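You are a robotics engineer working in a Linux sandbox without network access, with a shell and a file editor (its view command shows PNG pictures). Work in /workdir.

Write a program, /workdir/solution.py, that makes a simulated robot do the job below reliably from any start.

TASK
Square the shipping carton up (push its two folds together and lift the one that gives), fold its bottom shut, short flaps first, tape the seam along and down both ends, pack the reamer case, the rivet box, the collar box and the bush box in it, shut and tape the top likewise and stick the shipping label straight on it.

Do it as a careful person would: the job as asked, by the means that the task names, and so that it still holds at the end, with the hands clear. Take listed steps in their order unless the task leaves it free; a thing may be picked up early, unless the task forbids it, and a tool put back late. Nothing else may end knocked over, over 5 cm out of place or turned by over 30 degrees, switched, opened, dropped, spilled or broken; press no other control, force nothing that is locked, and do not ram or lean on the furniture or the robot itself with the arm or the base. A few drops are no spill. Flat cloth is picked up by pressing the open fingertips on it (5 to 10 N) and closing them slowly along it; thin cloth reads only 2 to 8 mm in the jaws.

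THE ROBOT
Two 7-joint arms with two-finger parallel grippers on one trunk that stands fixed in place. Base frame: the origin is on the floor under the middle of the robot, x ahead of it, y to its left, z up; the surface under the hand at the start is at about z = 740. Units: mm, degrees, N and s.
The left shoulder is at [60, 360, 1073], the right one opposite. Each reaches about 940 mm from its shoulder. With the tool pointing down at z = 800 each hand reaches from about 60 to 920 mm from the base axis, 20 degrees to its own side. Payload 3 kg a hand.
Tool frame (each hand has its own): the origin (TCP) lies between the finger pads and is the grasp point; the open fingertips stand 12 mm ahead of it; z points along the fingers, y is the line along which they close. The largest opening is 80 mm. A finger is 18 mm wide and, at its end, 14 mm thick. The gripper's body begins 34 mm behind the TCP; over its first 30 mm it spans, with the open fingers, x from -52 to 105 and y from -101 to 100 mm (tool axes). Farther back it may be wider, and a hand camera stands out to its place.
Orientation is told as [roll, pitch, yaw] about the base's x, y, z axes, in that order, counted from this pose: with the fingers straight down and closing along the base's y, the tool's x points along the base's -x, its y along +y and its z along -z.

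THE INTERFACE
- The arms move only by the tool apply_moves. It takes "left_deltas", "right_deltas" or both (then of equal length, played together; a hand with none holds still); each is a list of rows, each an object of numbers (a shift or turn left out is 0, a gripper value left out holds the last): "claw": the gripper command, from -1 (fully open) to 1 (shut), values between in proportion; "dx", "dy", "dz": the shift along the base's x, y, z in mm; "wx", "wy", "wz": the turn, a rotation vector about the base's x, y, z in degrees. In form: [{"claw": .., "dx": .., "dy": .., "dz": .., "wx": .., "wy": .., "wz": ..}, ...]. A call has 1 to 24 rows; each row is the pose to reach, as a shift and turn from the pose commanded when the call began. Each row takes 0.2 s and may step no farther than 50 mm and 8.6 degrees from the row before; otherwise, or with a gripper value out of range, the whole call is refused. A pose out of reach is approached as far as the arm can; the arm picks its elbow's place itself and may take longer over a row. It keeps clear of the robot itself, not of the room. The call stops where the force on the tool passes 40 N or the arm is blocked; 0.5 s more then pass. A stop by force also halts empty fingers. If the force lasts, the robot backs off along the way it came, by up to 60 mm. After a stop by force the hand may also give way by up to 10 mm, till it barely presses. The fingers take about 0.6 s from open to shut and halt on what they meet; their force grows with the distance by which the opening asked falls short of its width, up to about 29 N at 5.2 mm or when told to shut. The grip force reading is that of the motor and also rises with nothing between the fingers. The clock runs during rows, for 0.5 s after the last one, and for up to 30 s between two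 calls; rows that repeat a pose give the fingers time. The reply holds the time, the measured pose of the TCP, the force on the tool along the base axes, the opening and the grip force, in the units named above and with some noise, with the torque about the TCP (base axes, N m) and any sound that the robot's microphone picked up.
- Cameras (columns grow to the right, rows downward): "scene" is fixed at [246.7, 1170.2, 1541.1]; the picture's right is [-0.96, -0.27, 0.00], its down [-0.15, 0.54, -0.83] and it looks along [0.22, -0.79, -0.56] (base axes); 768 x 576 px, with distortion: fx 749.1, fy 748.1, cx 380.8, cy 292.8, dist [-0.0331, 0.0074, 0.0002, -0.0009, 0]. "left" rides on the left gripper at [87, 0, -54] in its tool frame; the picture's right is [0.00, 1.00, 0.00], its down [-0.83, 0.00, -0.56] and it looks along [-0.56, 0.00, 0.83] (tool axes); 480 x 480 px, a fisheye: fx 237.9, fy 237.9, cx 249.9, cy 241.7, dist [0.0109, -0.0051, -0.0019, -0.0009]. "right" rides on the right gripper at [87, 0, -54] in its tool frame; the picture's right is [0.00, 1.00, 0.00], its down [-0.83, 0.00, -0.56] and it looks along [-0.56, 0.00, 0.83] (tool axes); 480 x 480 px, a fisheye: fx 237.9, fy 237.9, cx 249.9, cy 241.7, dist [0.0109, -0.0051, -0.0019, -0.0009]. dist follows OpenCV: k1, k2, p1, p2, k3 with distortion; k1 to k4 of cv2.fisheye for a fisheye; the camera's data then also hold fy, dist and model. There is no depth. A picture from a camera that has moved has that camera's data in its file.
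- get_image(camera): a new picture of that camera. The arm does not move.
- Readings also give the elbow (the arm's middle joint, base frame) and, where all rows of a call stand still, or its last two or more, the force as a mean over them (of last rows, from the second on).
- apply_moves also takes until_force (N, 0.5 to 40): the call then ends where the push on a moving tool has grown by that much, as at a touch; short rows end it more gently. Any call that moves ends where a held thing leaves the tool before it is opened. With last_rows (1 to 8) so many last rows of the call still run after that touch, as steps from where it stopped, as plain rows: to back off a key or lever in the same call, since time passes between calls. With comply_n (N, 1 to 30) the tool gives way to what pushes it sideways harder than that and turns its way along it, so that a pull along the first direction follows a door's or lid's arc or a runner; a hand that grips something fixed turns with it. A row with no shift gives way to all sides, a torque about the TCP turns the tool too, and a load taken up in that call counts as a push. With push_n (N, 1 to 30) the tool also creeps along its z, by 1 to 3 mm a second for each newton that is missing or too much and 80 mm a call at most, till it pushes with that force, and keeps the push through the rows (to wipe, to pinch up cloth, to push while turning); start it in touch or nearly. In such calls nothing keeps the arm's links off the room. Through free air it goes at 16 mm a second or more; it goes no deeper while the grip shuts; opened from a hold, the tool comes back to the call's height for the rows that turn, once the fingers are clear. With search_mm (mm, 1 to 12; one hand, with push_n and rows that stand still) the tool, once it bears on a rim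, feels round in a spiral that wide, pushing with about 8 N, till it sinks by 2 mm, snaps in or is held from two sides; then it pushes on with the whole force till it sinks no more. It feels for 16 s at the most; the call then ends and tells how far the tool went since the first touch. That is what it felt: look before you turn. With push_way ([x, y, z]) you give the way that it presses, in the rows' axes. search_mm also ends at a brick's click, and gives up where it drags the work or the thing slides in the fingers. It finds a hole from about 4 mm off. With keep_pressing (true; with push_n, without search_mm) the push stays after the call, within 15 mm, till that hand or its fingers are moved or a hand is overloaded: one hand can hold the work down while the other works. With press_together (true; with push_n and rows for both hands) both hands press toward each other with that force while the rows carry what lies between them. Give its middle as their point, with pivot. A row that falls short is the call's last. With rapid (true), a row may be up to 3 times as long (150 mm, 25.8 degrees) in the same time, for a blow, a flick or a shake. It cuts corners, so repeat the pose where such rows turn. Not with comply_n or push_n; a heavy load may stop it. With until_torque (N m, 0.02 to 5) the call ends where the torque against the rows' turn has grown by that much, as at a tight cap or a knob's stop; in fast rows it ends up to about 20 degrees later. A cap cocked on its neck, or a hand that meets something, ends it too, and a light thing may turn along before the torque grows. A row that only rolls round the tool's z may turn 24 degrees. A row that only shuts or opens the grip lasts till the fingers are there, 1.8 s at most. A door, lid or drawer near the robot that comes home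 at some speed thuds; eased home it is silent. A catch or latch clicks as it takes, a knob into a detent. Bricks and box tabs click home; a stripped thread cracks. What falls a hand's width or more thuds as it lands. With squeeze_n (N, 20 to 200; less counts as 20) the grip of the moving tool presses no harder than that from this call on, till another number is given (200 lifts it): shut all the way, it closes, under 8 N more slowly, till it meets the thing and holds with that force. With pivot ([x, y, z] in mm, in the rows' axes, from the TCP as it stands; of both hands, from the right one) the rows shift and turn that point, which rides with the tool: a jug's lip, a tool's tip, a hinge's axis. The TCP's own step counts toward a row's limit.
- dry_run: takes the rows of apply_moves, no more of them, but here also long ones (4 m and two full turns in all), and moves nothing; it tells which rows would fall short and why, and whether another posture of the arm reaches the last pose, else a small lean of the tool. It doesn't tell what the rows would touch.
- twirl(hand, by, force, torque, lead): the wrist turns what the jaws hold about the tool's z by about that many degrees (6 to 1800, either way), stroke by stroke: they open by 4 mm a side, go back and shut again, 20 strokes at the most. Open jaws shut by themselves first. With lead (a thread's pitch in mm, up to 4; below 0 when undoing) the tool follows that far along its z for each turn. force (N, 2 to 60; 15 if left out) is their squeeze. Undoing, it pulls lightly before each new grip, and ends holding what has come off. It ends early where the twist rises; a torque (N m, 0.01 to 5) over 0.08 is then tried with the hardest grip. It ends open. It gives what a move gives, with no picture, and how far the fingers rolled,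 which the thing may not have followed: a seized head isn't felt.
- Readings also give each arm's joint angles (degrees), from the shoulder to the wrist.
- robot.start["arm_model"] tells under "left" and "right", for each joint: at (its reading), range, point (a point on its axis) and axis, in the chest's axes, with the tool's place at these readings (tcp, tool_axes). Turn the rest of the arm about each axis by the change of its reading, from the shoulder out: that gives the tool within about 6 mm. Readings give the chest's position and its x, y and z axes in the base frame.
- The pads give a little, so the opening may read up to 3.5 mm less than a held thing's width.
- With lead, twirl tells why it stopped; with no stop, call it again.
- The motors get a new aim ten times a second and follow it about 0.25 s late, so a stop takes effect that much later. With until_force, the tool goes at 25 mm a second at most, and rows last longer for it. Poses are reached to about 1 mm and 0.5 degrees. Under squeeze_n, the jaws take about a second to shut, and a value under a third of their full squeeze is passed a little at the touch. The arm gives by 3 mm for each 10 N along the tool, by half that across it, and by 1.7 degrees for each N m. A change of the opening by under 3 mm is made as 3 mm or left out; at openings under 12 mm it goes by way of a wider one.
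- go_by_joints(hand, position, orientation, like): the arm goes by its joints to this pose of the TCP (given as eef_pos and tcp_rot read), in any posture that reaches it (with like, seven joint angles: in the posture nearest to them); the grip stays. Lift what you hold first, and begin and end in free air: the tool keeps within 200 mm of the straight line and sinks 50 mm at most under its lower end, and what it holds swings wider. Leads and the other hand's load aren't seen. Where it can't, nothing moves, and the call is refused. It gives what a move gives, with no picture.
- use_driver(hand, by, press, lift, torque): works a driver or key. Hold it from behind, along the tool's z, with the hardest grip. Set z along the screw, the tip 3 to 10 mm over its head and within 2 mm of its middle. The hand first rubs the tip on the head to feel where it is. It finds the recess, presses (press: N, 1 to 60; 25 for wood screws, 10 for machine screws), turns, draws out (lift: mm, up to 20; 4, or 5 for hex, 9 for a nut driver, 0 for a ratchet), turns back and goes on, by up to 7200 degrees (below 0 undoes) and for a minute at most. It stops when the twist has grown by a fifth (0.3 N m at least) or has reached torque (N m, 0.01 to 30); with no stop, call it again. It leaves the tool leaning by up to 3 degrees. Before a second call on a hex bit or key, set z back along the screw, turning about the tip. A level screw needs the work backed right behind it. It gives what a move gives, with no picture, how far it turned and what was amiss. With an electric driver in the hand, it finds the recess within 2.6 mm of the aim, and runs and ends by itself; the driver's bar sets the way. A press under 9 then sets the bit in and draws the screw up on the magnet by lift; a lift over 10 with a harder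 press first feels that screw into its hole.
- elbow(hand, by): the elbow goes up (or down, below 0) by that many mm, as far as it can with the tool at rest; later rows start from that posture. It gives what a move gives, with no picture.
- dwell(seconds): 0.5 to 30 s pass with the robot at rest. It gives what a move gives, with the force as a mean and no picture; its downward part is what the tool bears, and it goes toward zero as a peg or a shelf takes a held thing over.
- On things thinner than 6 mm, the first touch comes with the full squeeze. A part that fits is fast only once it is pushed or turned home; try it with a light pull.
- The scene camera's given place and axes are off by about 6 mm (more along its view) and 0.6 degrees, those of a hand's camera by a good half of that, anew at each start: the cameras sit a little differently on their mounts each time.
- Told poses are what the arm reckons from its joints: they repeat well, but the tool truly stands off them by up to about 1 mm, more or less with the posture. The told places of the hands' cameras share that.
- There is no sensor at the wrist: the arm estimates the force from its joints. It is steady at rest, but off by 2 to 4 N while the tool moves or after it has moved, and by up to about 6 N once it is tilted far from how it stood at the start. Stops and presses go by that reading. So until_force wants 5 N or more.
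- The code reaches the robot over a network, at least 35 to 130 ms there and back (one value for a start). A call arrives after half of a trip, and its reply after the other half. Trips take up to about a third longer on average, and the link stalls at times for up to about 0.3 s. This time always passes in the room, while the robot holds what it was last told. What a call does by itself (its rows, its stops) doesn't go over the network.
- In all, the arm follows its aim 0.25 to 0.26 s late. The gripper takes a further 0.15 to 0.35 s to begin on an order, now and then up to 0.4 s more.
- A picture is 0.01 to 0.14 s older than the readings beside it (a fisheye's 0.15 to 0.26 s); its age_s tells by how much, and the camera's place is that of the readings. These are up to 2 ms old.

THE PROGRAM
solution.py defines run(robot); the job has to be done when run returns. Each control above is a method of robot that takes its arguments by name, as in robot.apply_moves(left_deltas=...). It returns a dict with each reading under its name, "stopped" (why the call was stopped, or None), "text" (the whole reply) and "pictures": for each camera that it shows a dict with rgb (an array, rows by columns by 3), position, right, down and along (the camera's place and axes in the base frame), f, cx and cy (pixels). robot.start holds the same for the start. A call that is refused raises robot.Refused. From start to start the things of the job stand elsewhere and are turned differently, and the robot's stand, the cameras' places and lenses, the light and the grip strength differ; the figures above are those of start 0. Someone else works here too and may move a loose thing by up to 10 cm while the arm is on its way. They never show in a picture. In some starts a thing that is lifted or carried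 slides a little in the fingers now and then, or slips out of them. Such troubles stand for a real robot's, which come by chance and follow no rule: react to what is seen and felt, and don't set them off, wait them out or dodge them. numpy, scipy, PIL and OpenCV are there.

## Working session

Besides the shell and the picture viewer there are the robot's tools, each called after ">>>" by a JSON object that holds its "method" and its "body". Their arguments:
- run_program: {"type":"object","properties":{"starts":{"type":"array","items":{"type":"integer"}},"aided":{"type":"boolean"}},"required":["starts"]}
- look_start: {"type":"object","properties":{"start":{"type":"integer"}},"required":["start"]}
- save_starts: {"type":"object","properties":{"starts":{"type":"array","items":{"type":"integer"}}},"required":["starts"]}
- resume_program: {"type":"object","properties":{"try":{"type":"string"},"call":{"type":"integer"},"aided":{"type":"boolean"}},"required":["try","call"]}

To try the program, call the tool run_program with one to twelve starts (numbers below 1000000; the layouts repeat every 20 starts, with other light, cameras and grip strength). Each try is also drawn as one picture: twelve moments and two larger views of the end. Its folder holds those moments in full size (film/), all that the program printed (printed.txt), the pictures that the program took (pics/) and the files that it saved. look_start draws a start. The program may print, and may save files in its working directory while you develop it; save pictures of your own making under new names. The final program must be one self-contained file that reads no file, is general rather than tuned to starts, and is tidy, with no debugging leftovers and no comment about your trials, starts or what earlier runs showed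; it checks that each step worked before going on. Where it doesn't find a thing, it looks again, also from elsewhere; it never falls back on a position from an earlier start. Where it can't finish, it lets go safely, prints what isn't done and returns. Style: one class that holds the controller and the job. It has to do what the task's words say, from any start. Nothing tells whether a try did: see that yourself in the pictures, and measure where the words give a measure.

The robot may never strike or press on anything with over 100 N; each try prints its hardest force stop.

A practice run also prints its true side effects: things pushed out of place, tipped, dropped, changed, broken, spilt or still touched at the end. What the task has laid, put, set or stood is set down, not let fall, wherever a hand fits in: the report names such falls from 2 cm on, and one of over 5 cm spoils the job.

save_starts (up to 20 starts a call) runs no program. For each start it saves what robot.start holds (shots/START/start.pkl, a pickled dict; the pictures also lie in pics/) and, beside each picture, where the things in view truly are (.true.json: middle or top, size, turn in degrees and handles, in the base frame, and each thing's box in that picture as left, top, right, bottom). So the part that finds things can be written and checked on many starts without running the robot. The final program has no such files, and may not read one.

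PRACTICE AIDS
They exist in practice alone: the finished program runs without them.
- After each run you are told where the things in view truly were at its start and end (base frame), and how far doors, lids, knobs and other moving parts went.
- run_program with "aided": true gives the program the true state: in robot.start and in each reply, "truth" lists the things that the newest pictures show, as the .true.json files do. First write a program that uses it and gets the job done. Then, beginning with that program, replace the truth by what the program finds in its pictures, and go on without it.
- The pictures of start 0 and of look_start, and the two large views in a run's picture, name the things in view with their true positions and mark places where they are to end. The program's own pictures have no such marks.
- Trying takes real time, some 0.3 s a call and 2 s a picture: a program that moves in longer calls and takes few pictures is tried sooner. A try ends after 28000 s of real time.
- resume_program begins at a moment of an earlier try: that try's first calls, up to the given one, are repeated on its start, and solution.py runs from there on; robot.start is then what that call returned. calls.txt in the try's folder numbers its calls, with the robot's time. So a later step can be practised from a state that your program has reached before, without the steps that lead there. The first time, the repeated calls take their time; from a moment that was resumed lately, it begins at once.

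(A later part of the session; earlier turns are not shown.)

```bash
cd /workdir/src; cat p1_see.py
```

```text
# -------------------------------------------------------------------- pictures

def fisheye(lens, local):
    """Pixels of points given in a camera's frame."""
    off_axis = np.hypot(local[..., 0], local[..., 1]) + 1e-9
    angle = np.arctan2(off_axis, local[..., 2])
    bent = angle * np.polyval([*lens["dist"][::-1], 1], np.minimum(angle, 1.2) ** 2) / off_axis
    return local[..., :2] * bent[..., None] * (lens["f"], lens["fy"]) + (lens["cx"], lens["cy"])


def pixels(view, points):
    return fisheye(view.lens, (np.asarray(points, float) - view.pose[:3, 3]) @ view.pose[:3, :3])


def read(image, where):
    """Values of an image at pixels of any shape; zero outside it."""
    flat = np.asarray(where, np.float32).reshape(-1, 2)
    padded = np.resize(flat, (len(flat) // 512 + 1, 512, 2))
    values = cv2.remap(image, padded, None, cv2.INTER_LINEAR).reshape(-1, *image.shape[2:])
    return values[:len(flat)].reshape(*np.shape(where)[:-1], *image.shape[2:])


def ground(x0, x1, y0, y1, step, z=TABLE):
    """Grid of points on a level plane; rows go along x, columns along y."""
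    x, y = np.meshgrid(np.arange(x0, x1, step), np.arange(y0, y1, step), indexing="ij")
    return np.stack([x, y, np.full(x.shape, z)], -1).astype(float)


def ramp(values, low, high):
    return np.clip((values - low) / (high - low), 0, 1)


def unhidden(lens, shape, opening):
    """One where a hand's camera sees the room, zero on the hand itself and outside the lens."""
    rows, columns = np.indices(shape)
    across = columns - shape[1] / 2
    mask = (np.hypot(columns - lens["cx"], rows - lens["cy"]) < 256) & (rows < 394 - across ** 2 / 950)
    mask = mask.astype(np.float32)
    for side in (-1, 1):
        finger = [(x, side * (opening / 2 + y), z) for x in (-13, 13)
                  for y, z in ((-2, 14), (15, 14), (-2, -36), (36 - opening / 6, -36), (22, -6))]
        outline = fisheye(lens, place(np.linalg.inv(CAMERA), finger))
        cv2.fillConvexPoly(mask, cv2.convexHull(np.round(outline).astype(np.int32)), 0)
    return mask


def make_view(picture, opening):
    """A hand camera's picture with its pose and its log colours: red/green, green/blue, brightness."""
    told = frame(picture["position"], np.stack([picture[axis] for axis in ("right", "down", "along")], 1))
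    lens = {key: picture[key] for key in ("f", "fy", "cx", "cy", "dist")}
    red, green, blue = np.log(picture["rgb"].astype(np.float32) + 4).transpose(2, 0, 1)
    return SimpleNamespace(told=told, pose=told, lens=lens, seen=unhidden(lens, red.shape, opening), slopes={},
                           colours=np.dstack([red - green, green - blue, (red + green + blue) / 3]))


def wood_colour(view):
    """Colour of the table in a view from above; the card on it is a little greener."""
    colours = read(view.colours, pixels(view, ground(380, 620, -450, 450, 5))).reshape(-1, 3)
    colours = colours[(np.abs(colours[:, :2] - (0.22, 0.3)) < 0.2).all(1)]
    redness = colours[:, 0] - 0.6 * colours[:, 1]
    return np.median(colours[redness > np.percentile(redness, 40)], 0)


def classify(colours):
    """Maps from 0 to 1 of what the pixels show, given their colours relative to the table's."""
    u, v, light = colours.transpose(2, 0, 1)
    cool, red = ramp(-u - v, 0.18, 0.38), ramp(u - v, 0.3, 0.5)
    blue, green = ramp(-v, 0.38, 0.5), np.minimum(ramp(-u, 0.25, 0.4), ramp(v, -0.2, -0.1))
    orange = np.minimum(ramp(u, 0.12, 0.26), ramp(v, 0.03, 0.15))
    thing, pale = np.maximum.reduce([cool, red, orange]), cool * (1 - np.maximum(blue, green))
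    greener = cv2.GaussianBlur(0.6 * v - u, (0, 0), 1)
    return {"thing": thing, "red": red, "blue": blue, "green": green, "orange": orange, "pale": pale,
            "white": pale * ramp(light, -0.6, 0), "dark": ramp(-light, 0.5, 1),
            "card": (1 - thing) * ramp(greener, 0.006, 0.03), "wood": (1 - thing) * ramp(-greener, -0.03, -0.006)}


def lookup(values, window, step):
    return lambda points: read(values, (points[..., ::-1] - (window[2], window[0])) / step)


def chart(views, kinds, heights, window, step=2.0, closed=1):
    """Map over the table: +0.5 where the views show one of the kinds at all heights, -0.5 where not."""
    grid = ground(*window, step)
    total = weight = 1e-6
    for view in views:
        image = np.minimum(sum(view.kinds[kind] for kind in kinds), 1) - 0.5
        image = cv2.morphologyEx(image, cv2.MORPH_CLOSE, np.ones((closed, closed)))
        where = [pixels(view, grid + height * Z) for height in heights]
        share = (np.min([read(view.seen, spots) for spots in where], 0)
                 * (300 / np.linalg.norm(grid - view.pose[:3, 3], axis=2)) ** 4)
        total = total + share * np.min([read(image, spots) for spots in where], 0)
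        weight = weight + share
    return lookup(cv2.GaussianBlur((total / (weight + 1e-3)).astype(np.float32), (0, 0), 1.2), window, step)


def covered(outlines, window, step=3.0):
    """Map over the table that is one inside the outlines."""
    values = np.zeros(ground(*window, step).shape[:2], np.float32)
    for outline in outlines:
        cv2.fillConvexPoly(values, np.int32((outline[:, 1::-1] - (window[2], window[0])) / step + 0.5), 1)
    return lookup(values, window, step)


def laid(trials, points):
    """Points of a pattern, laid out at each trial of x, y and yaw."""
    pattern = np.asarray(points, float).view(complex)[:, 0]
    spots = (trials[:, :1] + 1j * trials[:, 1:2]) + np.exp(1j * np.radians(trials[:, 2:3])) * pattern
    return spots[..., None].view(float)


def border(x0, x1, y0, y1, grown=0.0, spacing=12):
    """Points along the sides of a rectangle, moved outward by grown."""
    xs, ys = (np.linspace(a + 4, b - 4, round((b - a) / spacing) + 1) for a, b in ((x0, x1), (y0, y1)))
    return np.array([(x, y) for x in xs for y in (y0 - grown, y1 + grown)]
                    + [(x, y) for y in ys for x in (x0 - grown, x1 + grown)])


def circle(x, y, radius):
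    return np.array([(x + radius * cos(angle), y + radius * sin(angle)) for angle in range(0, 360, 15)])


def search(score, start, reach, step, rounds=4):
    """The best trial and its score on a grid round start, refined in rounds."""
    best, reach, step = (np.array(values, float) for values in (start, reach, step))
    for _ in range(rounds):
        axes = [middle + size * np.arange(-count, count + 1)
                for middle, size, count in zip(best, step, np.ceil(reach / step - 1e-6))]
        trials = np.stack(np.meshgrid(*axes), -1).reshape(-1, len(best))
        scores = np.concatenate([score(part) for part in np.array_split(trials, len(trials) // 2000 + 1)])
        best, reach, step = trials[scores.argmax()], 1.2 * step * (reach > 0), step / 2.5
    return best, scores.max()


def match(terms, window, yaw, yaw_reach, step=5, yaw_step=10, rounds=4):
    """Best x, y, yaw in a window for terms of weight, chart and pattern, and the score there."""
    def score(trials):
        return sum(weight * values(laid(trials, pattern)).mean(1) for weight, values, pattern in terms)

    x0, x1, y0, y1 = window
    return search(score, ((x0 + x1) / 2, (y0 + y1) / 2, yaw), ((x1 - x0) / 2, (y1 - y0) / 2, yaw_reach),
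                  (step, step, yaw_step), rounds)


def around(point, reach):
    return np.array([point[0] - reach, point[0] + reach, point[1] - reach, point[1] + reach])


def widened(window, margin):
    return np.add(window, (-margin, margin, -margin, margin))


def features(view):
    """Rays to the marks that a view shows on the table, their looks and whether they lie on wood."""
    grid = ground(200, 950, -650, 650, 1.25, TABLE + 10)
    where = pixels(view, grid)
    grey = read(view.colours[..., 2], where)
    grey = 128 + 220 * (cv2.GaussianBlur(grey, (0, 0), 0.8) - cv2.GaussianBlur(grey, (0, 0), 12))
    usable = (read(view.seen, where) > 0.99) & (np.linalg.norm(grid - view.pose[:3, 3], axis=2) < 750)
    keys, looks = cv2.SIFT_create(2500, contrastThreshold=0.01).detectAndCompute(
        np.clip(grey, 0, 255).astype(np.uint8), cv2.erode(usable.astype(np.uint8), np.ones((9, 9))))
    spots = np.array([key.pt for key in keys])
    rays = (read(grid.astype(np.float32), spots) - view.pose[:3, 3]) @ view.pose[:3, :3]
    wood = read(cv2.blur(read(view.kinds["wood"], where), (21, 21)), spots) > 0.8
    return rays / np.linalg.norm(rays, axis=1, keepdims=True), looks, wood


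def meet(first, first_rays, second, second_rays):
    """By how many pixels the rays from two camera poses miss each other, and at what height."""
    a, b = first_rays @ first[:3, :3].T, second_rays @ second[:3, :3].T
    normal, base = np.cross(a, b), second[:3, 3] - first[:3, 3]
    size = np.linalg.norm(normal, axis=1) + 1e-9
    along_a, along_b = ((np.cross(base, ray) * normal).sum(1) / size ** 2 for ray in (b, a))
    return 240 * (normal @ base) / size / np.hypot(along_a, along_b), first[2, 3] + along_a * a[:, 2]


def true_mounts(views):
    """Small corrections of the cameras' told poses that make their views agree with each other."""
    pairs = []
    for (one, marks), (other, others) in itertools.combinations([(view, features(view)) for view in views], 2):
        a, b = np.array([(best.queryIdx, best.trainIdx) for best, second
                         in cv2.BFMatcher().knnMatch(marks[1], others[1], 2)
                         if best.distance < 0.85 * second.distance], int).reshape(-1, 2).T
        miss, height = meet(one.told, marks[0][a], other.told, others[0][b])
        fits = (np.abs(miss) < 8) & (np.abs(height - TABLE - 35) < 65)
        pairs.append((one, marks[0][a[fits]], other, others[0][b[fits]], marks[2][a[fits]]))

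    def mounts(values):
        return {hand: frame(3 * part[:3], rot(part[3:], 0.35)) for hand, part in zip(HANDS, values.reshape(2, 6))}

    def misfit(values):
        mount, parts = mounts(values), [1.5 * values]
        for one, rays, other, others, wood in pairs:
            miss, height = meet(one.told @ mount[one.hand], rays, other.told @ mount[other.hand], others)
            parts += [miss, 0.25 * (height[wood] - TABLE)]
        return np.concatenate(parts)

    values = np.zeros(12)
    for scale in (2, 0.8, 0.4):
        values = least_squares(misfit, values, loss="cauchy", f_scale=scale).x
    return mounts(values)


def locate_box(views, name, window, size, taken=(), floor=0.0):
    """Pose of the top of a box that lies with the given size, and how well it fits, up to 1."""
    length, width, height = size
    outline, colour = (-length / 2, length / 2, -width / 2, width / 2), COLOURS[name]
    area, heights = widened(window, 80), (floor + 1, floor + height)
    step = 3 if window[1] - window[0] > 300 else 1.5
    own, thing = (chart(views, kinds, heights, area, step, 5) for kinds in ({"pale", colour}, ["thing"]))
    rim, core = border(*outline, -3), border(*outline, -10, 20)
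    terms = [(0.6, own, rim), (0.4, own, core), (-1, thing, border(*outline, 3)), (-1, covered(taken, area), core)]
    if colour != "pale":
        terms.append((0.3, chart(views, [colour], heights[1:], area, step), rim))
    (x, y, yaw), score = match(terms, window, 0, 85)
    return level(x, y, TABLE + floor + height, yaw), score


def locate_gun(views, window, side=1):
    """Pose of the tape gun, with its roll to that side of the handle, and how well it fits."""
    area = widened(window, 200)
    handle, hub = (chart(views, ["red"], heights, area) for heights in ((22, 36), (58,)))
    terms = [(0.5, handle, border(-60, 60, -11, 11, -3)), (-0.5, handle, border(-60, 60, -11, 11, 3)),
             (0.5, hub, circle(131, 25 * side, 33)), (-0.5, hub, circle(131, 25 * side, 41))]
    (x, y, yaw), score = match(terms, window, 0, 178, 7, 5, 5)
    return level(x, y, TABLE + 29, yaw), score


def locate_label(views, window):
    """Pose of the label on its feeder, x pointing away from the end that stands out."""
    area = widened(window, 110)
    white, dark = (chart(views, [kind], [75], area, 1.5) for kind in ("white", "dark"))
    terms = [(0.8, white, border(-57, 57, -38, 38, -3)), (-0.8, white, border(-57, 57, -38, 38, 3)),
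             (0.3, dark, border(-33, 85, -60, 60, -7))]
    (x, y, yaw), score = match(terms, window, 0, 80, 5, 8)
    return level(x, y, TABLE + 75, yaw), score


def locate_flat(views, window):
    """Pose of the flat carton; the dark slots between its flaps tell which way round it lies."""
    area = widened(window, 230)
    card, dark = chart(views, ["card"], [7], area, 2.5), chart(views, ["dark"], [10], area, 2.5)
    terms = [(0.5 * side, card, border(-180, 180, -126, 126, -side * grown, 25)) for side in (-1, 1) for grown in (4, 12)]
    (x, y, yaw), score = match(terms, window, -90, 88, 10, 5, 5)
    slots = [(x, y) for x in range(-34, -25, 2) for y in range(-120, 121, 8) if abs(y) > 58]
    yaw += 180 * dark(laid(np.array([(x, y, yaw), (x, y, yaw + 180)]), slots)).mean(1).argmax()
    return level(x, y, TABLE, yaw) @ shift(-75, 0, 0), score


def locate_leaflet(views):
    """Middle of the line on which the leaning leaflet stands."""
    window = (600, 900, -150, 200)
    base, face = (chart(views, ["thing"], [height], widened(window, 260), 3) for height in (0, 40))
    along, ends = np.linspace(-200, 200, 21), np.array([-1, 1])
    terms = [(0.6, base, [(5, y) for y in along]), (-0.6, base, [(-5, y) for y in along]),
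             (0.2, face, [(29, y) for y in 204 * ends]), (-0.2, face, [(22, y) for y in 217 * ends]),
             (0.2, base, [(6, y) for y in 204 * ends]), (-0.2, base, [(4, y) for y in 217 * ends])]
    (x, y, yaw), score = match(terms, window, 0, 24, 6, 2)
    return level(x, y, TABLE, yaw), score


def table_edges(views, leaflet):
    """The x of the table's near edge and the y of its left edge."""
    grid = ground(120, leaflet[0, 3] - 30, -400, 750, 4)
    top = chart(views, ["thing"], [0], (100, 900, -420, 770), 4)(grid[..., :2]) < 0
    near = np.argmax(np.cumsum(0.5 - top[:, :180].mean(1))) + 1
    left = np.argmax(np.cumsum(top[near:].mean(0) - 0.5))
    return grid[near, 0, 0], grid[0, left, 1]


def eye(point, tilt, yaw):
    """Tool pose with the camera at point, tilted from straight down toward the direction yaw."""
    axes = rot(Z, yaw) @ rot(Y, 34 - tilt) @ DOWN
    return frame(np.asarray(point, float) - axes @ CAMERA[:3, 3], axes)


def carton_panels(foot, flaps, shear=0.0):
    """Corners of the four walls, down to foot, and of their upper flaps, folded in by the given angles."""
    walls, leaves = [], []
    for (outward, distance, half, hinge), angle in zip(WALLS, flaps):
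        across, top = np.cross(Z, outward), distance * outward + hinge * Z
        low, tip = distance * outward + foot * Z, top + 75 * (cos(angle) * Z - sin(angle) * outward)
        walls.append([top - half * across, low - half * across, low + half * across, top + half * across])
        leaves.append([end + side * (half - 3) * across for end, side in ((top, -1), (tip, -1), (tip, 1), (top, 1))])
    panels = np.array(walls + leaves)
    panels[..., 0] += panels[..., 1] * sin(shear)
    return panels


def in_sight(camera, points, panels):
    """Which points no panel hides from a camera."""
    rays = points - camera
    hidden = np.zeros(len(points), bool)
    for first, second, _, last in panels:
        normal = np.cross(second - first, last - first)
        share = ((first - camera) @ normal) / (rays @ normal + 1e-9)
        within = (camera + share[:, None] * rays - first) @ np.linalg.pinv([second - first, last - first])
        hidden |= ((np.abs(within - 0.5) < 0.5).all(1) & (share > 0)
                   & ((1 - share) * np.linalg.norm(rays, axis=1) > 9))
    return ~hidden


def edge_points(panels, spacing):
    """Points along the free edges of panels, and the direction of the edge at each."""
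    points, ways = [], []
    for start, end in zip(panels[:, :3].reshape(-1, 3), panels[:, 1:].reshape(-1, 3)):
        length = np.linalg.norm(end - start)
        count = max(2, round(length / spacing))
        points.append(start + np.outer((np.arange(count) + 0.5) / count, end - start))
        ways.append(np.tile((end - start) / length, (count, 1)))
    return np.concatenate(points), np.concatenate(ways)


def slopes(view, blur):
    """Steps in colour and brightness across the columns and the rows of a view."""
    image = cv2.GaussianBlur(view.colours * np.float32((2, 2, 1)), (0, 0), blur) * (blur / 3.2)
    return [cv2.Sobel(image, cv2.CV_32F, *order) * view.seen[..., None] for order in ((1, 0), (0, 1))]


def edge_score(views, blur, panels, chosen, spacing=12):
    """Function that tells how well edges show in the views, for trials that shift and turn the panels."""
    points, ways = edge_points(panels[chosen], spacing)
    middle, parts = panels[:4].mean((0, 1)), []
    for view in views:
        shown = in_sight(view.pose[:3, 3], points, panels) & (read(view.seen, pixels(view, points)) > 0.5)
        along = pixels(view, points[shown] + ways[shown]) - pixels(view, points[shown])
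        if blur not in view.slopes:
            view.slopes[blur] = slopes(view, blur)
        parts.append((view, points[shown] - middle * (1, 1, 0), along / np.linalg.norm(along, axis=1, keepdims=True)))

    def score(trials):
        total = 0
        for view, spots, along in parts:
            level_part = laid(trials + (*middle[:2], 0), np.ascontiguousarray(spots[:, :2]))
            where = pixels(view, np.dstack([level_part, np.broadcast_to(spots[:, 2], level_part.shape[:2])]))
            right, down = (read(image, where) for image in view.slopes[blur])
            across = np.linalg.norm(right * along[:, 1:] - down * along[:, :1], axis=2)
            lengthwise = np.linalg.norm(right * along[:, :1] + down * along[:, 1:], axis=2)
            strength = np.maximum(across - lengthwise, 0)
            total = total + (strength / (strength + 0.2)).sum(1)
        return total / (sum(len(spots) for _, spots, _ in parts) + 10)

    return score


def locate_carton(views, guess, foot, flaps, reach=110):
    """Pose, flap angles and shear of the squared carton, and how well its edges show."""
    pose, flaps, shear, still = guess, np.array(flaps, float), 0.0, np.zeros((1, 3))

    def score(blur, chosen=slice(None), spacing=12):
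        return edge_score(views, blur, place(pose, carton_panels(foot, flaps, shear)), chosen, spacing)

    for blur, far, turned, step in ((3, reach, 4 + reach / 5, 7), (1.5, 8, 3, 2), (0.8, 3, 1.5, 1)):
        (x, y, yaw), fit = search(score(blur, spacing=8 * blur), (0, 0, 0), (far, far, turned), (step, step, step / 2), 3)
        pose = frame(pose[:3, 3] + (x, y, 0), rot(Z, yaw) @ pose[:3, :3])
        if blur < 1:
            break
        for index in range(4):
            options = flaps[index] + np.arange(-8, 9) * blur
            scores = []
            for flaps[index] in options:
                scores.append(score(blur, [4 + index])(still)[0])
            flaps[index] = options[np.argmax(scores)]
        options = shear + np.arange(-4, 5) * blur / 1.5
        scores = []
        for shear in options:
            scores.append(score(blur)(still)[0])
        shear = options[np.argmax(scores)]
    return pose, flaps, shear, fit
```

```bash
cd /workdir/src; cat p3_vision.py; sed -n 1,270p p4_job.py
```

```text
    # ---------------------------------------------------------------- looking

    def look(self, *hands):
        views = []
        for hand in hands:
            view = make_view(self.call("get_image", camera=hand)["pictures"][hand], self.opening(hand))
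            if hand not in self.wood:
                self.wood[hand] = wood_colour(view)
            view.hand, view.pose = hand, view.told @ self.mount[hand]
            view.colours -= self.wood[hand]
            view.kinds = classify(view.colours)
            views.append(view)
        return views

    def look_over(self, x, y, z, tilt, yaw, opening=80):
        """Views of both hands from poses that mirror each other."""
        self.move(*(eye((x, y * SIDE[hand], z), tilt, yaw * SIDE[hand]) for hand in HANDS),
                  opening=opening, mm=48, deg=8.4, hold=1)
        return self.look(*HANDS)

    def survey(self):
        """Look the table over from three sides, true up the cameras and find everything."""
        views = self.look_over(470, 230, 1200, 15, 0, 0)
        views += self.look_over(520, 170, 1050, 25, 40) + self.look_over(520, 310, 1050, 25, -100)
        self.mount = true_mounts(views)
        for view in views:
            view.pose = view.told @ self.mount[view.hand]
        self.leaflet, _ = locate_leaflet(views)
        self.near_edge, self.left_edge = table_edges(views, self.leaflet)
        self.carton, _ = locate_flat(views, (self.near_edge + 100, 750, -300, 350))
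        self.gun, _ = locate_gun(views, (self.near_edge + 20, 650, -620, -150))
        self.label, _ = locate_label(views, (520, 900, -560, -120))
        for name in BOXES:
            self.boxes[name], _ = locate_box(views, name, self.table(), BOXES[name], self.taken(name))
        self.choose_spot()

    def table(self):
        return np.array([self.near_edge, self.leaflet[0, 3] + 100, -300, self.left_edge])

    def taken(self, name):
        return [self.footprint(other) for other in self.boxes if other != name] + self.fixtures()

    def find_box(self, name, hand):
        self.boxes[name], self.fit = locate_box(self.look(hand), name, around(self.boxes[name][:, 3], 120), BOXES[name],
                                         self.taken(name))

    def find_gun(self):
        self.gun, self.fit = locate_gun(self.look("right"), around(self.gun[:, 3], 120))

    def find_label(self):
        self.label, self.fit = locate_label(self.look("right"), around(self.label[:, 3], 120))

    def find_flat(self):
        middle = place(self.carton, (75, 0, 0))
        self.travel(*(eye(middle + (0, 290 * SIDE[hand], 330), 25, -90 * SIDE[hand]) for hand in HANDS),
                    height=900, hold=1)
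        self.carton, self.fit = locate_flat(self.look(*HANDS), around(middle, 120))

    # ---------------------------------------------------------------- making room

    @staticmethod
    def clearance(points, outlines):
        """Least distance of points from convex outlines; below zero inside one."""
        least = np.inf
        for outline in outlines:
            corners = outline[:, :2]
            edges = np.roll(corners, -1, 0) - corners
            offsets = points[:, None, :2] - corners
            along = np.clip((offsets * edges).sum(2) / (edges ** 2).sum(1), 0, 1)
            distance = np.linalg.norm(offsets - along[..., None] * edges, axis=2).min(1)
            inside = (edges[:, 0] * offsets[..., 1] > edges[:, 1] * offsets[..., 0]).all(1)
            least = min(least, np.where(inside, -distance, distance).min())
        return least

    @staticmethod
    def rim(outline, count=6):
        """Points spread along the edges of an outline."""
        edges = np.roll(outline, -1, 0) - outline
        return np.concatenate([outline + edges * k / count for k in range(count)])

    def footprint(self, name, pose=None):
        length, width, _ = BOXES[name]
        pose = self.boxes[name] if pose is None else pose
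        return rectangle(pose, -length / 2, length / 2, -width / 2, width / 2)

    def fixtures(self):
        """Outlines of what must stay where it is: gun, label feeder and leaflet."""
        return [rectangle(self.gun, -62, 80, -14, 14), rectangle(self.gun, 77, 187, -30, 80),
                rectangle(self.gun, 187, 248, -46, 30), rectangle(self.label, -35, 86, -61, 61),
                rectangle(self.leaflet, 0, 200, -215, 215)]

    def choose_spot(self):
        """Where the carton is worked on: clear of the fixtures, its near end within the gun's reach."""
        for x in range(560, 400, -5):
            y = math.sqrt(248 ** 2 - (x - 365) ** 2) - 153
            while self.clearance(self.rim(rectangle(level(x, y, 0), -135, 135, -300, 110), 12),
                                 self.fixtures()[:4]) < 15:
                y += 5
            if self.clearance(self.rim(rectangle(level(x, y, 0), -135, 135, -260, 110)),
                              self.fixtures()[4:]) > 25:
                break
        self.spot = np.array([max(x, self.near_edge + 130), y])

    def slide_path(self, flat):
        """Poses of the flat carton on its way to the working spot, kept off the fixtures."""
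        start, goal = flat @ shift(75, 0, 0), level(*self.spot, TABLE, -90) @ shift(75, 0, 0)

        def path(bulge):
            return [frame(math.sin(math.pi * share) ** 0.5 * bulge) @ blend(start, goal, share)
                    @ shift(-75, 0, 0) for share in np.linspace(0, 1, 13)]

        def merit(bulge):
            rims = [self.rim(rectangle(pose, -105, 255, -126, 126), 10) for pose in path(bulge)[1:]]
            return min(self.clearance(np.concatenate(rims), self.fixtures()), 20) - 0.05 * np.abs(bulge).sum()

        return path(max((np.array([x, y, 0]) for x in range(-90, 1, 30) for y in (0, 30, 60)), key=merit))

    def make_room(self):
        """Set the boxes aside that lie where the carton will be slid, squared and turned."""
        for _ in range(8):
            swept = [rectangle(pose, -105, 255, -126, 126) for pose in self.slide_path(self.carton)]
            here = level(*self.spot, TABLE)
            swept += [rectangle(here, -160, 160, -270, 100), rectangle(here, -100, 100, 0, 140),
                      rectangle(here, -45, 45, 0, 155)]
            blocking = [name for name, pose in self.boxes.items()
                        if self.clearance(self.rim(self.footprint(name)), swept) < 8
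                        or not self.reaches("left", pose)]
            if not blocking:
                return
            name = min(blocking, key=lambda name: self.best_grasp("left", name, 18, self.any_grip(name))[0]
                       - 0.2 * self.boxes[name][1, 3])
            hand, held = self.pick(name, 18, self.any_grip(name))
            self.set_down(hand, name, held, self.free_place(hand, name, swept))
            if hand == "right":
                self.stand_by([hand])
        raise Trouble("the boxes could not be moved out of the way")

    def reaches(self, hand, box):
        return all(262 < self.stretch(hand, frame(box[:3, 3] + height * Z, DOWN)) < 790 for height in (0, 100))

    def free_place(self, hand, name, swept):
        others = [self.footprint(other) for other in self.boxes if other != name]
        best, most = None, -np.inf
        for x in np.arange(self.near_edge + 50, 760, 15):
            for y in np.arange(self.spot[1] + 130, self.left_edge - 30, 15):
                for yaw in (0, 90):
                    pose = level(x, y, TABLE + BOXES[name][2], yaw)
                    if not (self.reaches("left", pose) and self.reaches(hand, pose)):
                        continue
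                    rim = self.rim(self.footprint(name, pose), 4)
                    room = min(self.clearance(rim, others) - 30, self.clearance(rim, self.fixtures()) - 50,
                               rim[:, 0].min() - self.near_edge - 20, self.left_edge - rim[:, 1].max() - 20)
                    merit = min(room, 8) - 0.01 * (abs(y - self.left_edge) + abs(x - self.spot[0] - 50) / 4)
                    if merit > most and self.clearance(rim, swept) > 15:
                        best, most = pose, merit
        if best is None:
            raise Trouble(f"there is no free place for the {name}")
        return best

    # ---------------------------------------------------------------- handling the boxes

    def finger_room(self, name, across, offset):
        """Room round the fingers that grasp a box across one of its sizes, offset from its middle."""
        others = [self.footprint(other) for other in self.boxes if other != name] + self.fixtures()
        reach = BOXES[name][across] / 2 + 22
        grasp = self.boxes[name] @ turn(Z, 90 * (1 - across))
        return self.clearance(self.rim(rectangle(grasp, offset - 10, offset + 10, -reach, reach), 3), others)

    def off_leaflet(self, pose):
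        """Room between the hand and the leaning leaflet."""
        x, y, z = place(np.linalg.inv(self.leaflet) @ pose, HAND_CORNERS).T
        return np.where(np.abs(y) < 225, 0.59 * z - 0.81 * x, np.inf).min()

    def best_grasp(self, hand, name, depth, grips):
        """Cost, tool pose, lean off the leaflet and width of the best grasp on a box.

        A grip names the size that the jaws span and how far toward the camera they take it.
        """
        options = []
        for across, offset in grips:
            for way in (-1, 1):
                room = self.finger_room(name, across, way * offset)
                for lean in (0, -5, 5, -10, 10):
                    pose = (self.boxes[name] @ turn(Z, 90 * (1 - across))
                            @ tool((way * offset, 0, 12 - depth + abs(lean) / 4), -Z, way * X))
                    cost = (30 * max(0, 8 - room) + 30 * max(0, 12 - self.off_leaflet(pose @ turn(X, lean)))
                            + abs(self.heading(hand, pose) + 40 * SIDE[hand]) / 4
                            + 2 * abs(lean) + 3 * abs(offset) + 50 * (1 - across))
                    options.append((cost, pose, lean, BOXES[name][across]))
        return min(options, key=lambda option: option[0])

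    @staticmethod
    def any_grip(name):
        return [(1, offset) for offset in (0, -8, 8, -16, 16)] + [(0, 0)] * (BOXES[name][0] <= 70)

    def pick(self, name, depth, grips):
        """Grasp a box and lift it. Returns the hand and the tool's pose in the frame of the box's top."""
        for _ in range(4):
            hand = "left" if self.reaches("left", self.boxes[name]) else "right"
            if hand == "right":
                self.travel(left=frame((430, 640, 1120), DOWN))
            for _ in range(4):
                _, pose, _, span = self.best_grasp(hand, name, depth, grips)
                self.travel(**{hand: shift(0, 0, 90) @ pose}, height=self.safe_height(hand, pose),
                            opening=min(80, span + 16), hold=1)
                before = self.boxes[name]
                self.find_box(name, hand)
                if apart(before, self.boxes[name])[0] < 15:
                    break
            _, pose, lean, span = self.best_grasp(hand, name, depth, grips)
            self.travel(**{hand: shift(0, 0, depth + 8) @ pose @ turn(X, lean)}, height=850,
                        opening=min(80, span + 16), mm=25)
            if not self.one(hand, pose @ turn(X, lean), mm=5, hold=1, until_force=10):
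                if abs(self.grip(hand, 0, 3) - span) < 5:
                    self.one(hand, shift(0, 0, 45) @ pose, mm=15, until_force=30)
                    if self.opening(hand) > span - 5:
                        return hand, np.linalg.inv(self.boxes[name]) @ pose
            self.grip(hand, 80)
            self.one(hand, shift(0, 0, 110) @ pose, hold=1)
            self.find_box(name, hand)
        raise Trouble(f"the {name} could not be picked up")

    def safe_height(self, hand, goal):
        """Low over the boxes for a short way beside the carton, else above everything."""
        start = self.aim[hand]
        flat = self.carton[2, 3] < TABLE + 10
        beside = min(start[1, 3], goal[1, 3]) > self.spot[1] + 280
        return 830 if (flat or beside) and max(start[0, 3], goal[0, 3]) < self.leaflet[0, 3] - 40 else 960

    def set_down(self, hand, name, held, box):
        pose = min((box @ turn(Z, half) @ held for half in (0, 180)),
                   key=lambda pose: abs(self.heading(hand, pose) + 40 * SIDE[hand]))
        width = self.opening(hand)
        self.travel(**{hand: shift(0, 0, 12) @ pose}, height=self.safe_height(hand, pose))
        self.one(hand, shift(0, 0, -1) @ pose, mm=4, hold=1, until_force=8)
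        self.grip(hand, min(80, width + 14))
        self.one(hand, shift(0, 0, 90) @ pose, hold=1)
        self.boxes[name] = box
        self.find_box(name, hand)

    # ---------------------------------------------------------------- squaring and turning

    def slide_flat(self):
        """Press the fingertips of both hands on the flat carton and slide it to the working spot."""
        for _ in range(5):
            path = self.slide_path(self.carton)
            far, angle = apart(path[0], path[-1])
            if far < 10 and angle < 3:
                return
            between = shift(75, 0, 0) @ turn(Z, wrap(-90 - yaw_of(self.carton)) / -2)

            def hands(pose, height):
                return [pose @ between @ tool(125 * outward + height * Z, -Z, outward) for outward in (-X, X)]

            self.travel(*hands(self.carton, 45), height=900, opening=60)
            self.both([hands(self.carton, 24)], mm=5)
            self.both([hands(self.carton, 24)], hold=5, push_n=9)
            self.both([hands(pose, 24) for pose in path], mm=15, deg=5, hold=1, push_n=9)
            self.both([hands(path[-1], 80)], hold=1)
            self.aim = {hand: self.pose(hand) for hand in HANDS}
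            self.carton = path[-1]
            self.find_flat()
        raise Trouble("the flat carton could not be slid to the working spot")

    @staticmethod
    def on_folds(flat, angle, lift, pinch, lean_left=0.0, lean_right=0.0):
        """Both hands on the folds of a carton opened by angle, its front wall lifted by lift."""
        corner = np.array([105, 0, 3 * max(cos(lift), cos(angle - lift))])
        first = corner + 210 * np.array([-cos(lift), 0, sin(lift)])
        second = corner + 150 * np.array([cos(angle - lift), 0, sin(angle - lift)])
        inward = pinch * (second - first) / np.linalg.norm(second - first)
        card_left = 3 * max(sin(lift + lean_left), sin(angle - lift - lean_left))
        card_right = 3 * max(sin(angle - lift + lean_right), sin(lift - lean_right))
        left = frame(first + inward, rot(Y, -lean_left)) @ tool((-9 - card_left, 0, 11), -Z, -X)
        right = frame(second - inward, rot(Y, lean_right)) @ tool(
            (9 + card_right, 0, 11 - 5 * min(1, angle / 30) * (angle > lift)), -Z, X)
        left[2, 3] = max(left[2, 3], 1.5 + 12 * cos(lean_left) + 9 * sin(lean_left))
        return flat @ left, flat @ right

    def square(self, overbend=134):
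        """Push the folds together, lift the one that gives, and bend past square so that it stays."""
        flat = self.carton

        def beside(off, height):
            return (flat @ tool((-105 - off, 0, height), -Z, -X), flat @ tool((255 + off, 0, height), -Z, X))

        def opened(angle, lift=None):
            if lift is None:
                lift = np.interp(angle, (22, 40, 60, 90, 110, 130, 150), (22, 28, 30, 39, 48, 62, 74))
            return self.on_folds(flat, angle, lift, 1.5, min(42, max(0, angle - lift - 47)), max(0, lift - 47))

        self.stand_by(yaw=90, opening=60)
        self.both([beside(22, 150), beside(22, 30)])
        self.both([beside(22, 14)], mm=8)
        self.both([beside(9, 14)], mm=4)
        self.both([self.on_folds(flat, 0, 0, 11)], mm=2, hold=2)
        self.both([self.on_folds(flat, a, a, pinch) for a, pinch in ((3, 11), (7, 11), (14, 6), (22, 3))], mm=3)
        self.both([self.on_folds(flat, a, lift, 3) for a, lift in ((30, 26), (40, 28), (50, 29))], mm=8)
        self.both([opened(angle) for angle in np.linspace(60, overbend, 10)], mm=12, hold=1)
        self.call("dwell", seconds=20)
        self.both([opened(angle) for angle in np.linspace(overbend, 104, 6)]
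                  + [opened(*pair) for pair in np.linspace((104, 45), (88, 4), 5)], mm=15, hold=1)
        outward = flat[:3, 0]
        self.move(right=frame(55 * outward - 5 * Z) @ self.aim["right"], mm=8)
        self.move(left=frame(-25 * outward) @ self.aim["left"], mm=6, hold=1)
        self.carton = flat @ shift(12, 0, 78)

    def tip_over(self, start, half_width, across, grasp, goal):
        """Pinch two walls and turn the carton a quarter turn about the line between the hands.

        start has x from the left hand to the right one and z up; its -y side comes up.
        across holds the carton's reach from that line toward +y and toward -z.
        """
        up = np.array([0, -sin(45), cos(45)])

        def hands(pose, off):
            pair = []
            for outward in (-X, X):
                z, x = -(outward + up) * sin(45), (outward - up) * sin(45)
                pair.append(pose @ tool(outward * (half_width + off) + (0, *grasp) - 12 * z + 9 * x, z, x))
            return pair

        path = []
        for angle in range(0, 91, 6):
            height = TABLE + across[0] * sin(angle) + across[1] * cos(angle) + 10
            where = start[:2, 3] + (goal - start[:2, 3]) * angle / 90
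            yaw = -90 + wrap(yaw_of(start) + 90) * (1 - angle / 90)
            path.append(level(*where, height, yaw) @ turn(X, -angle))
```

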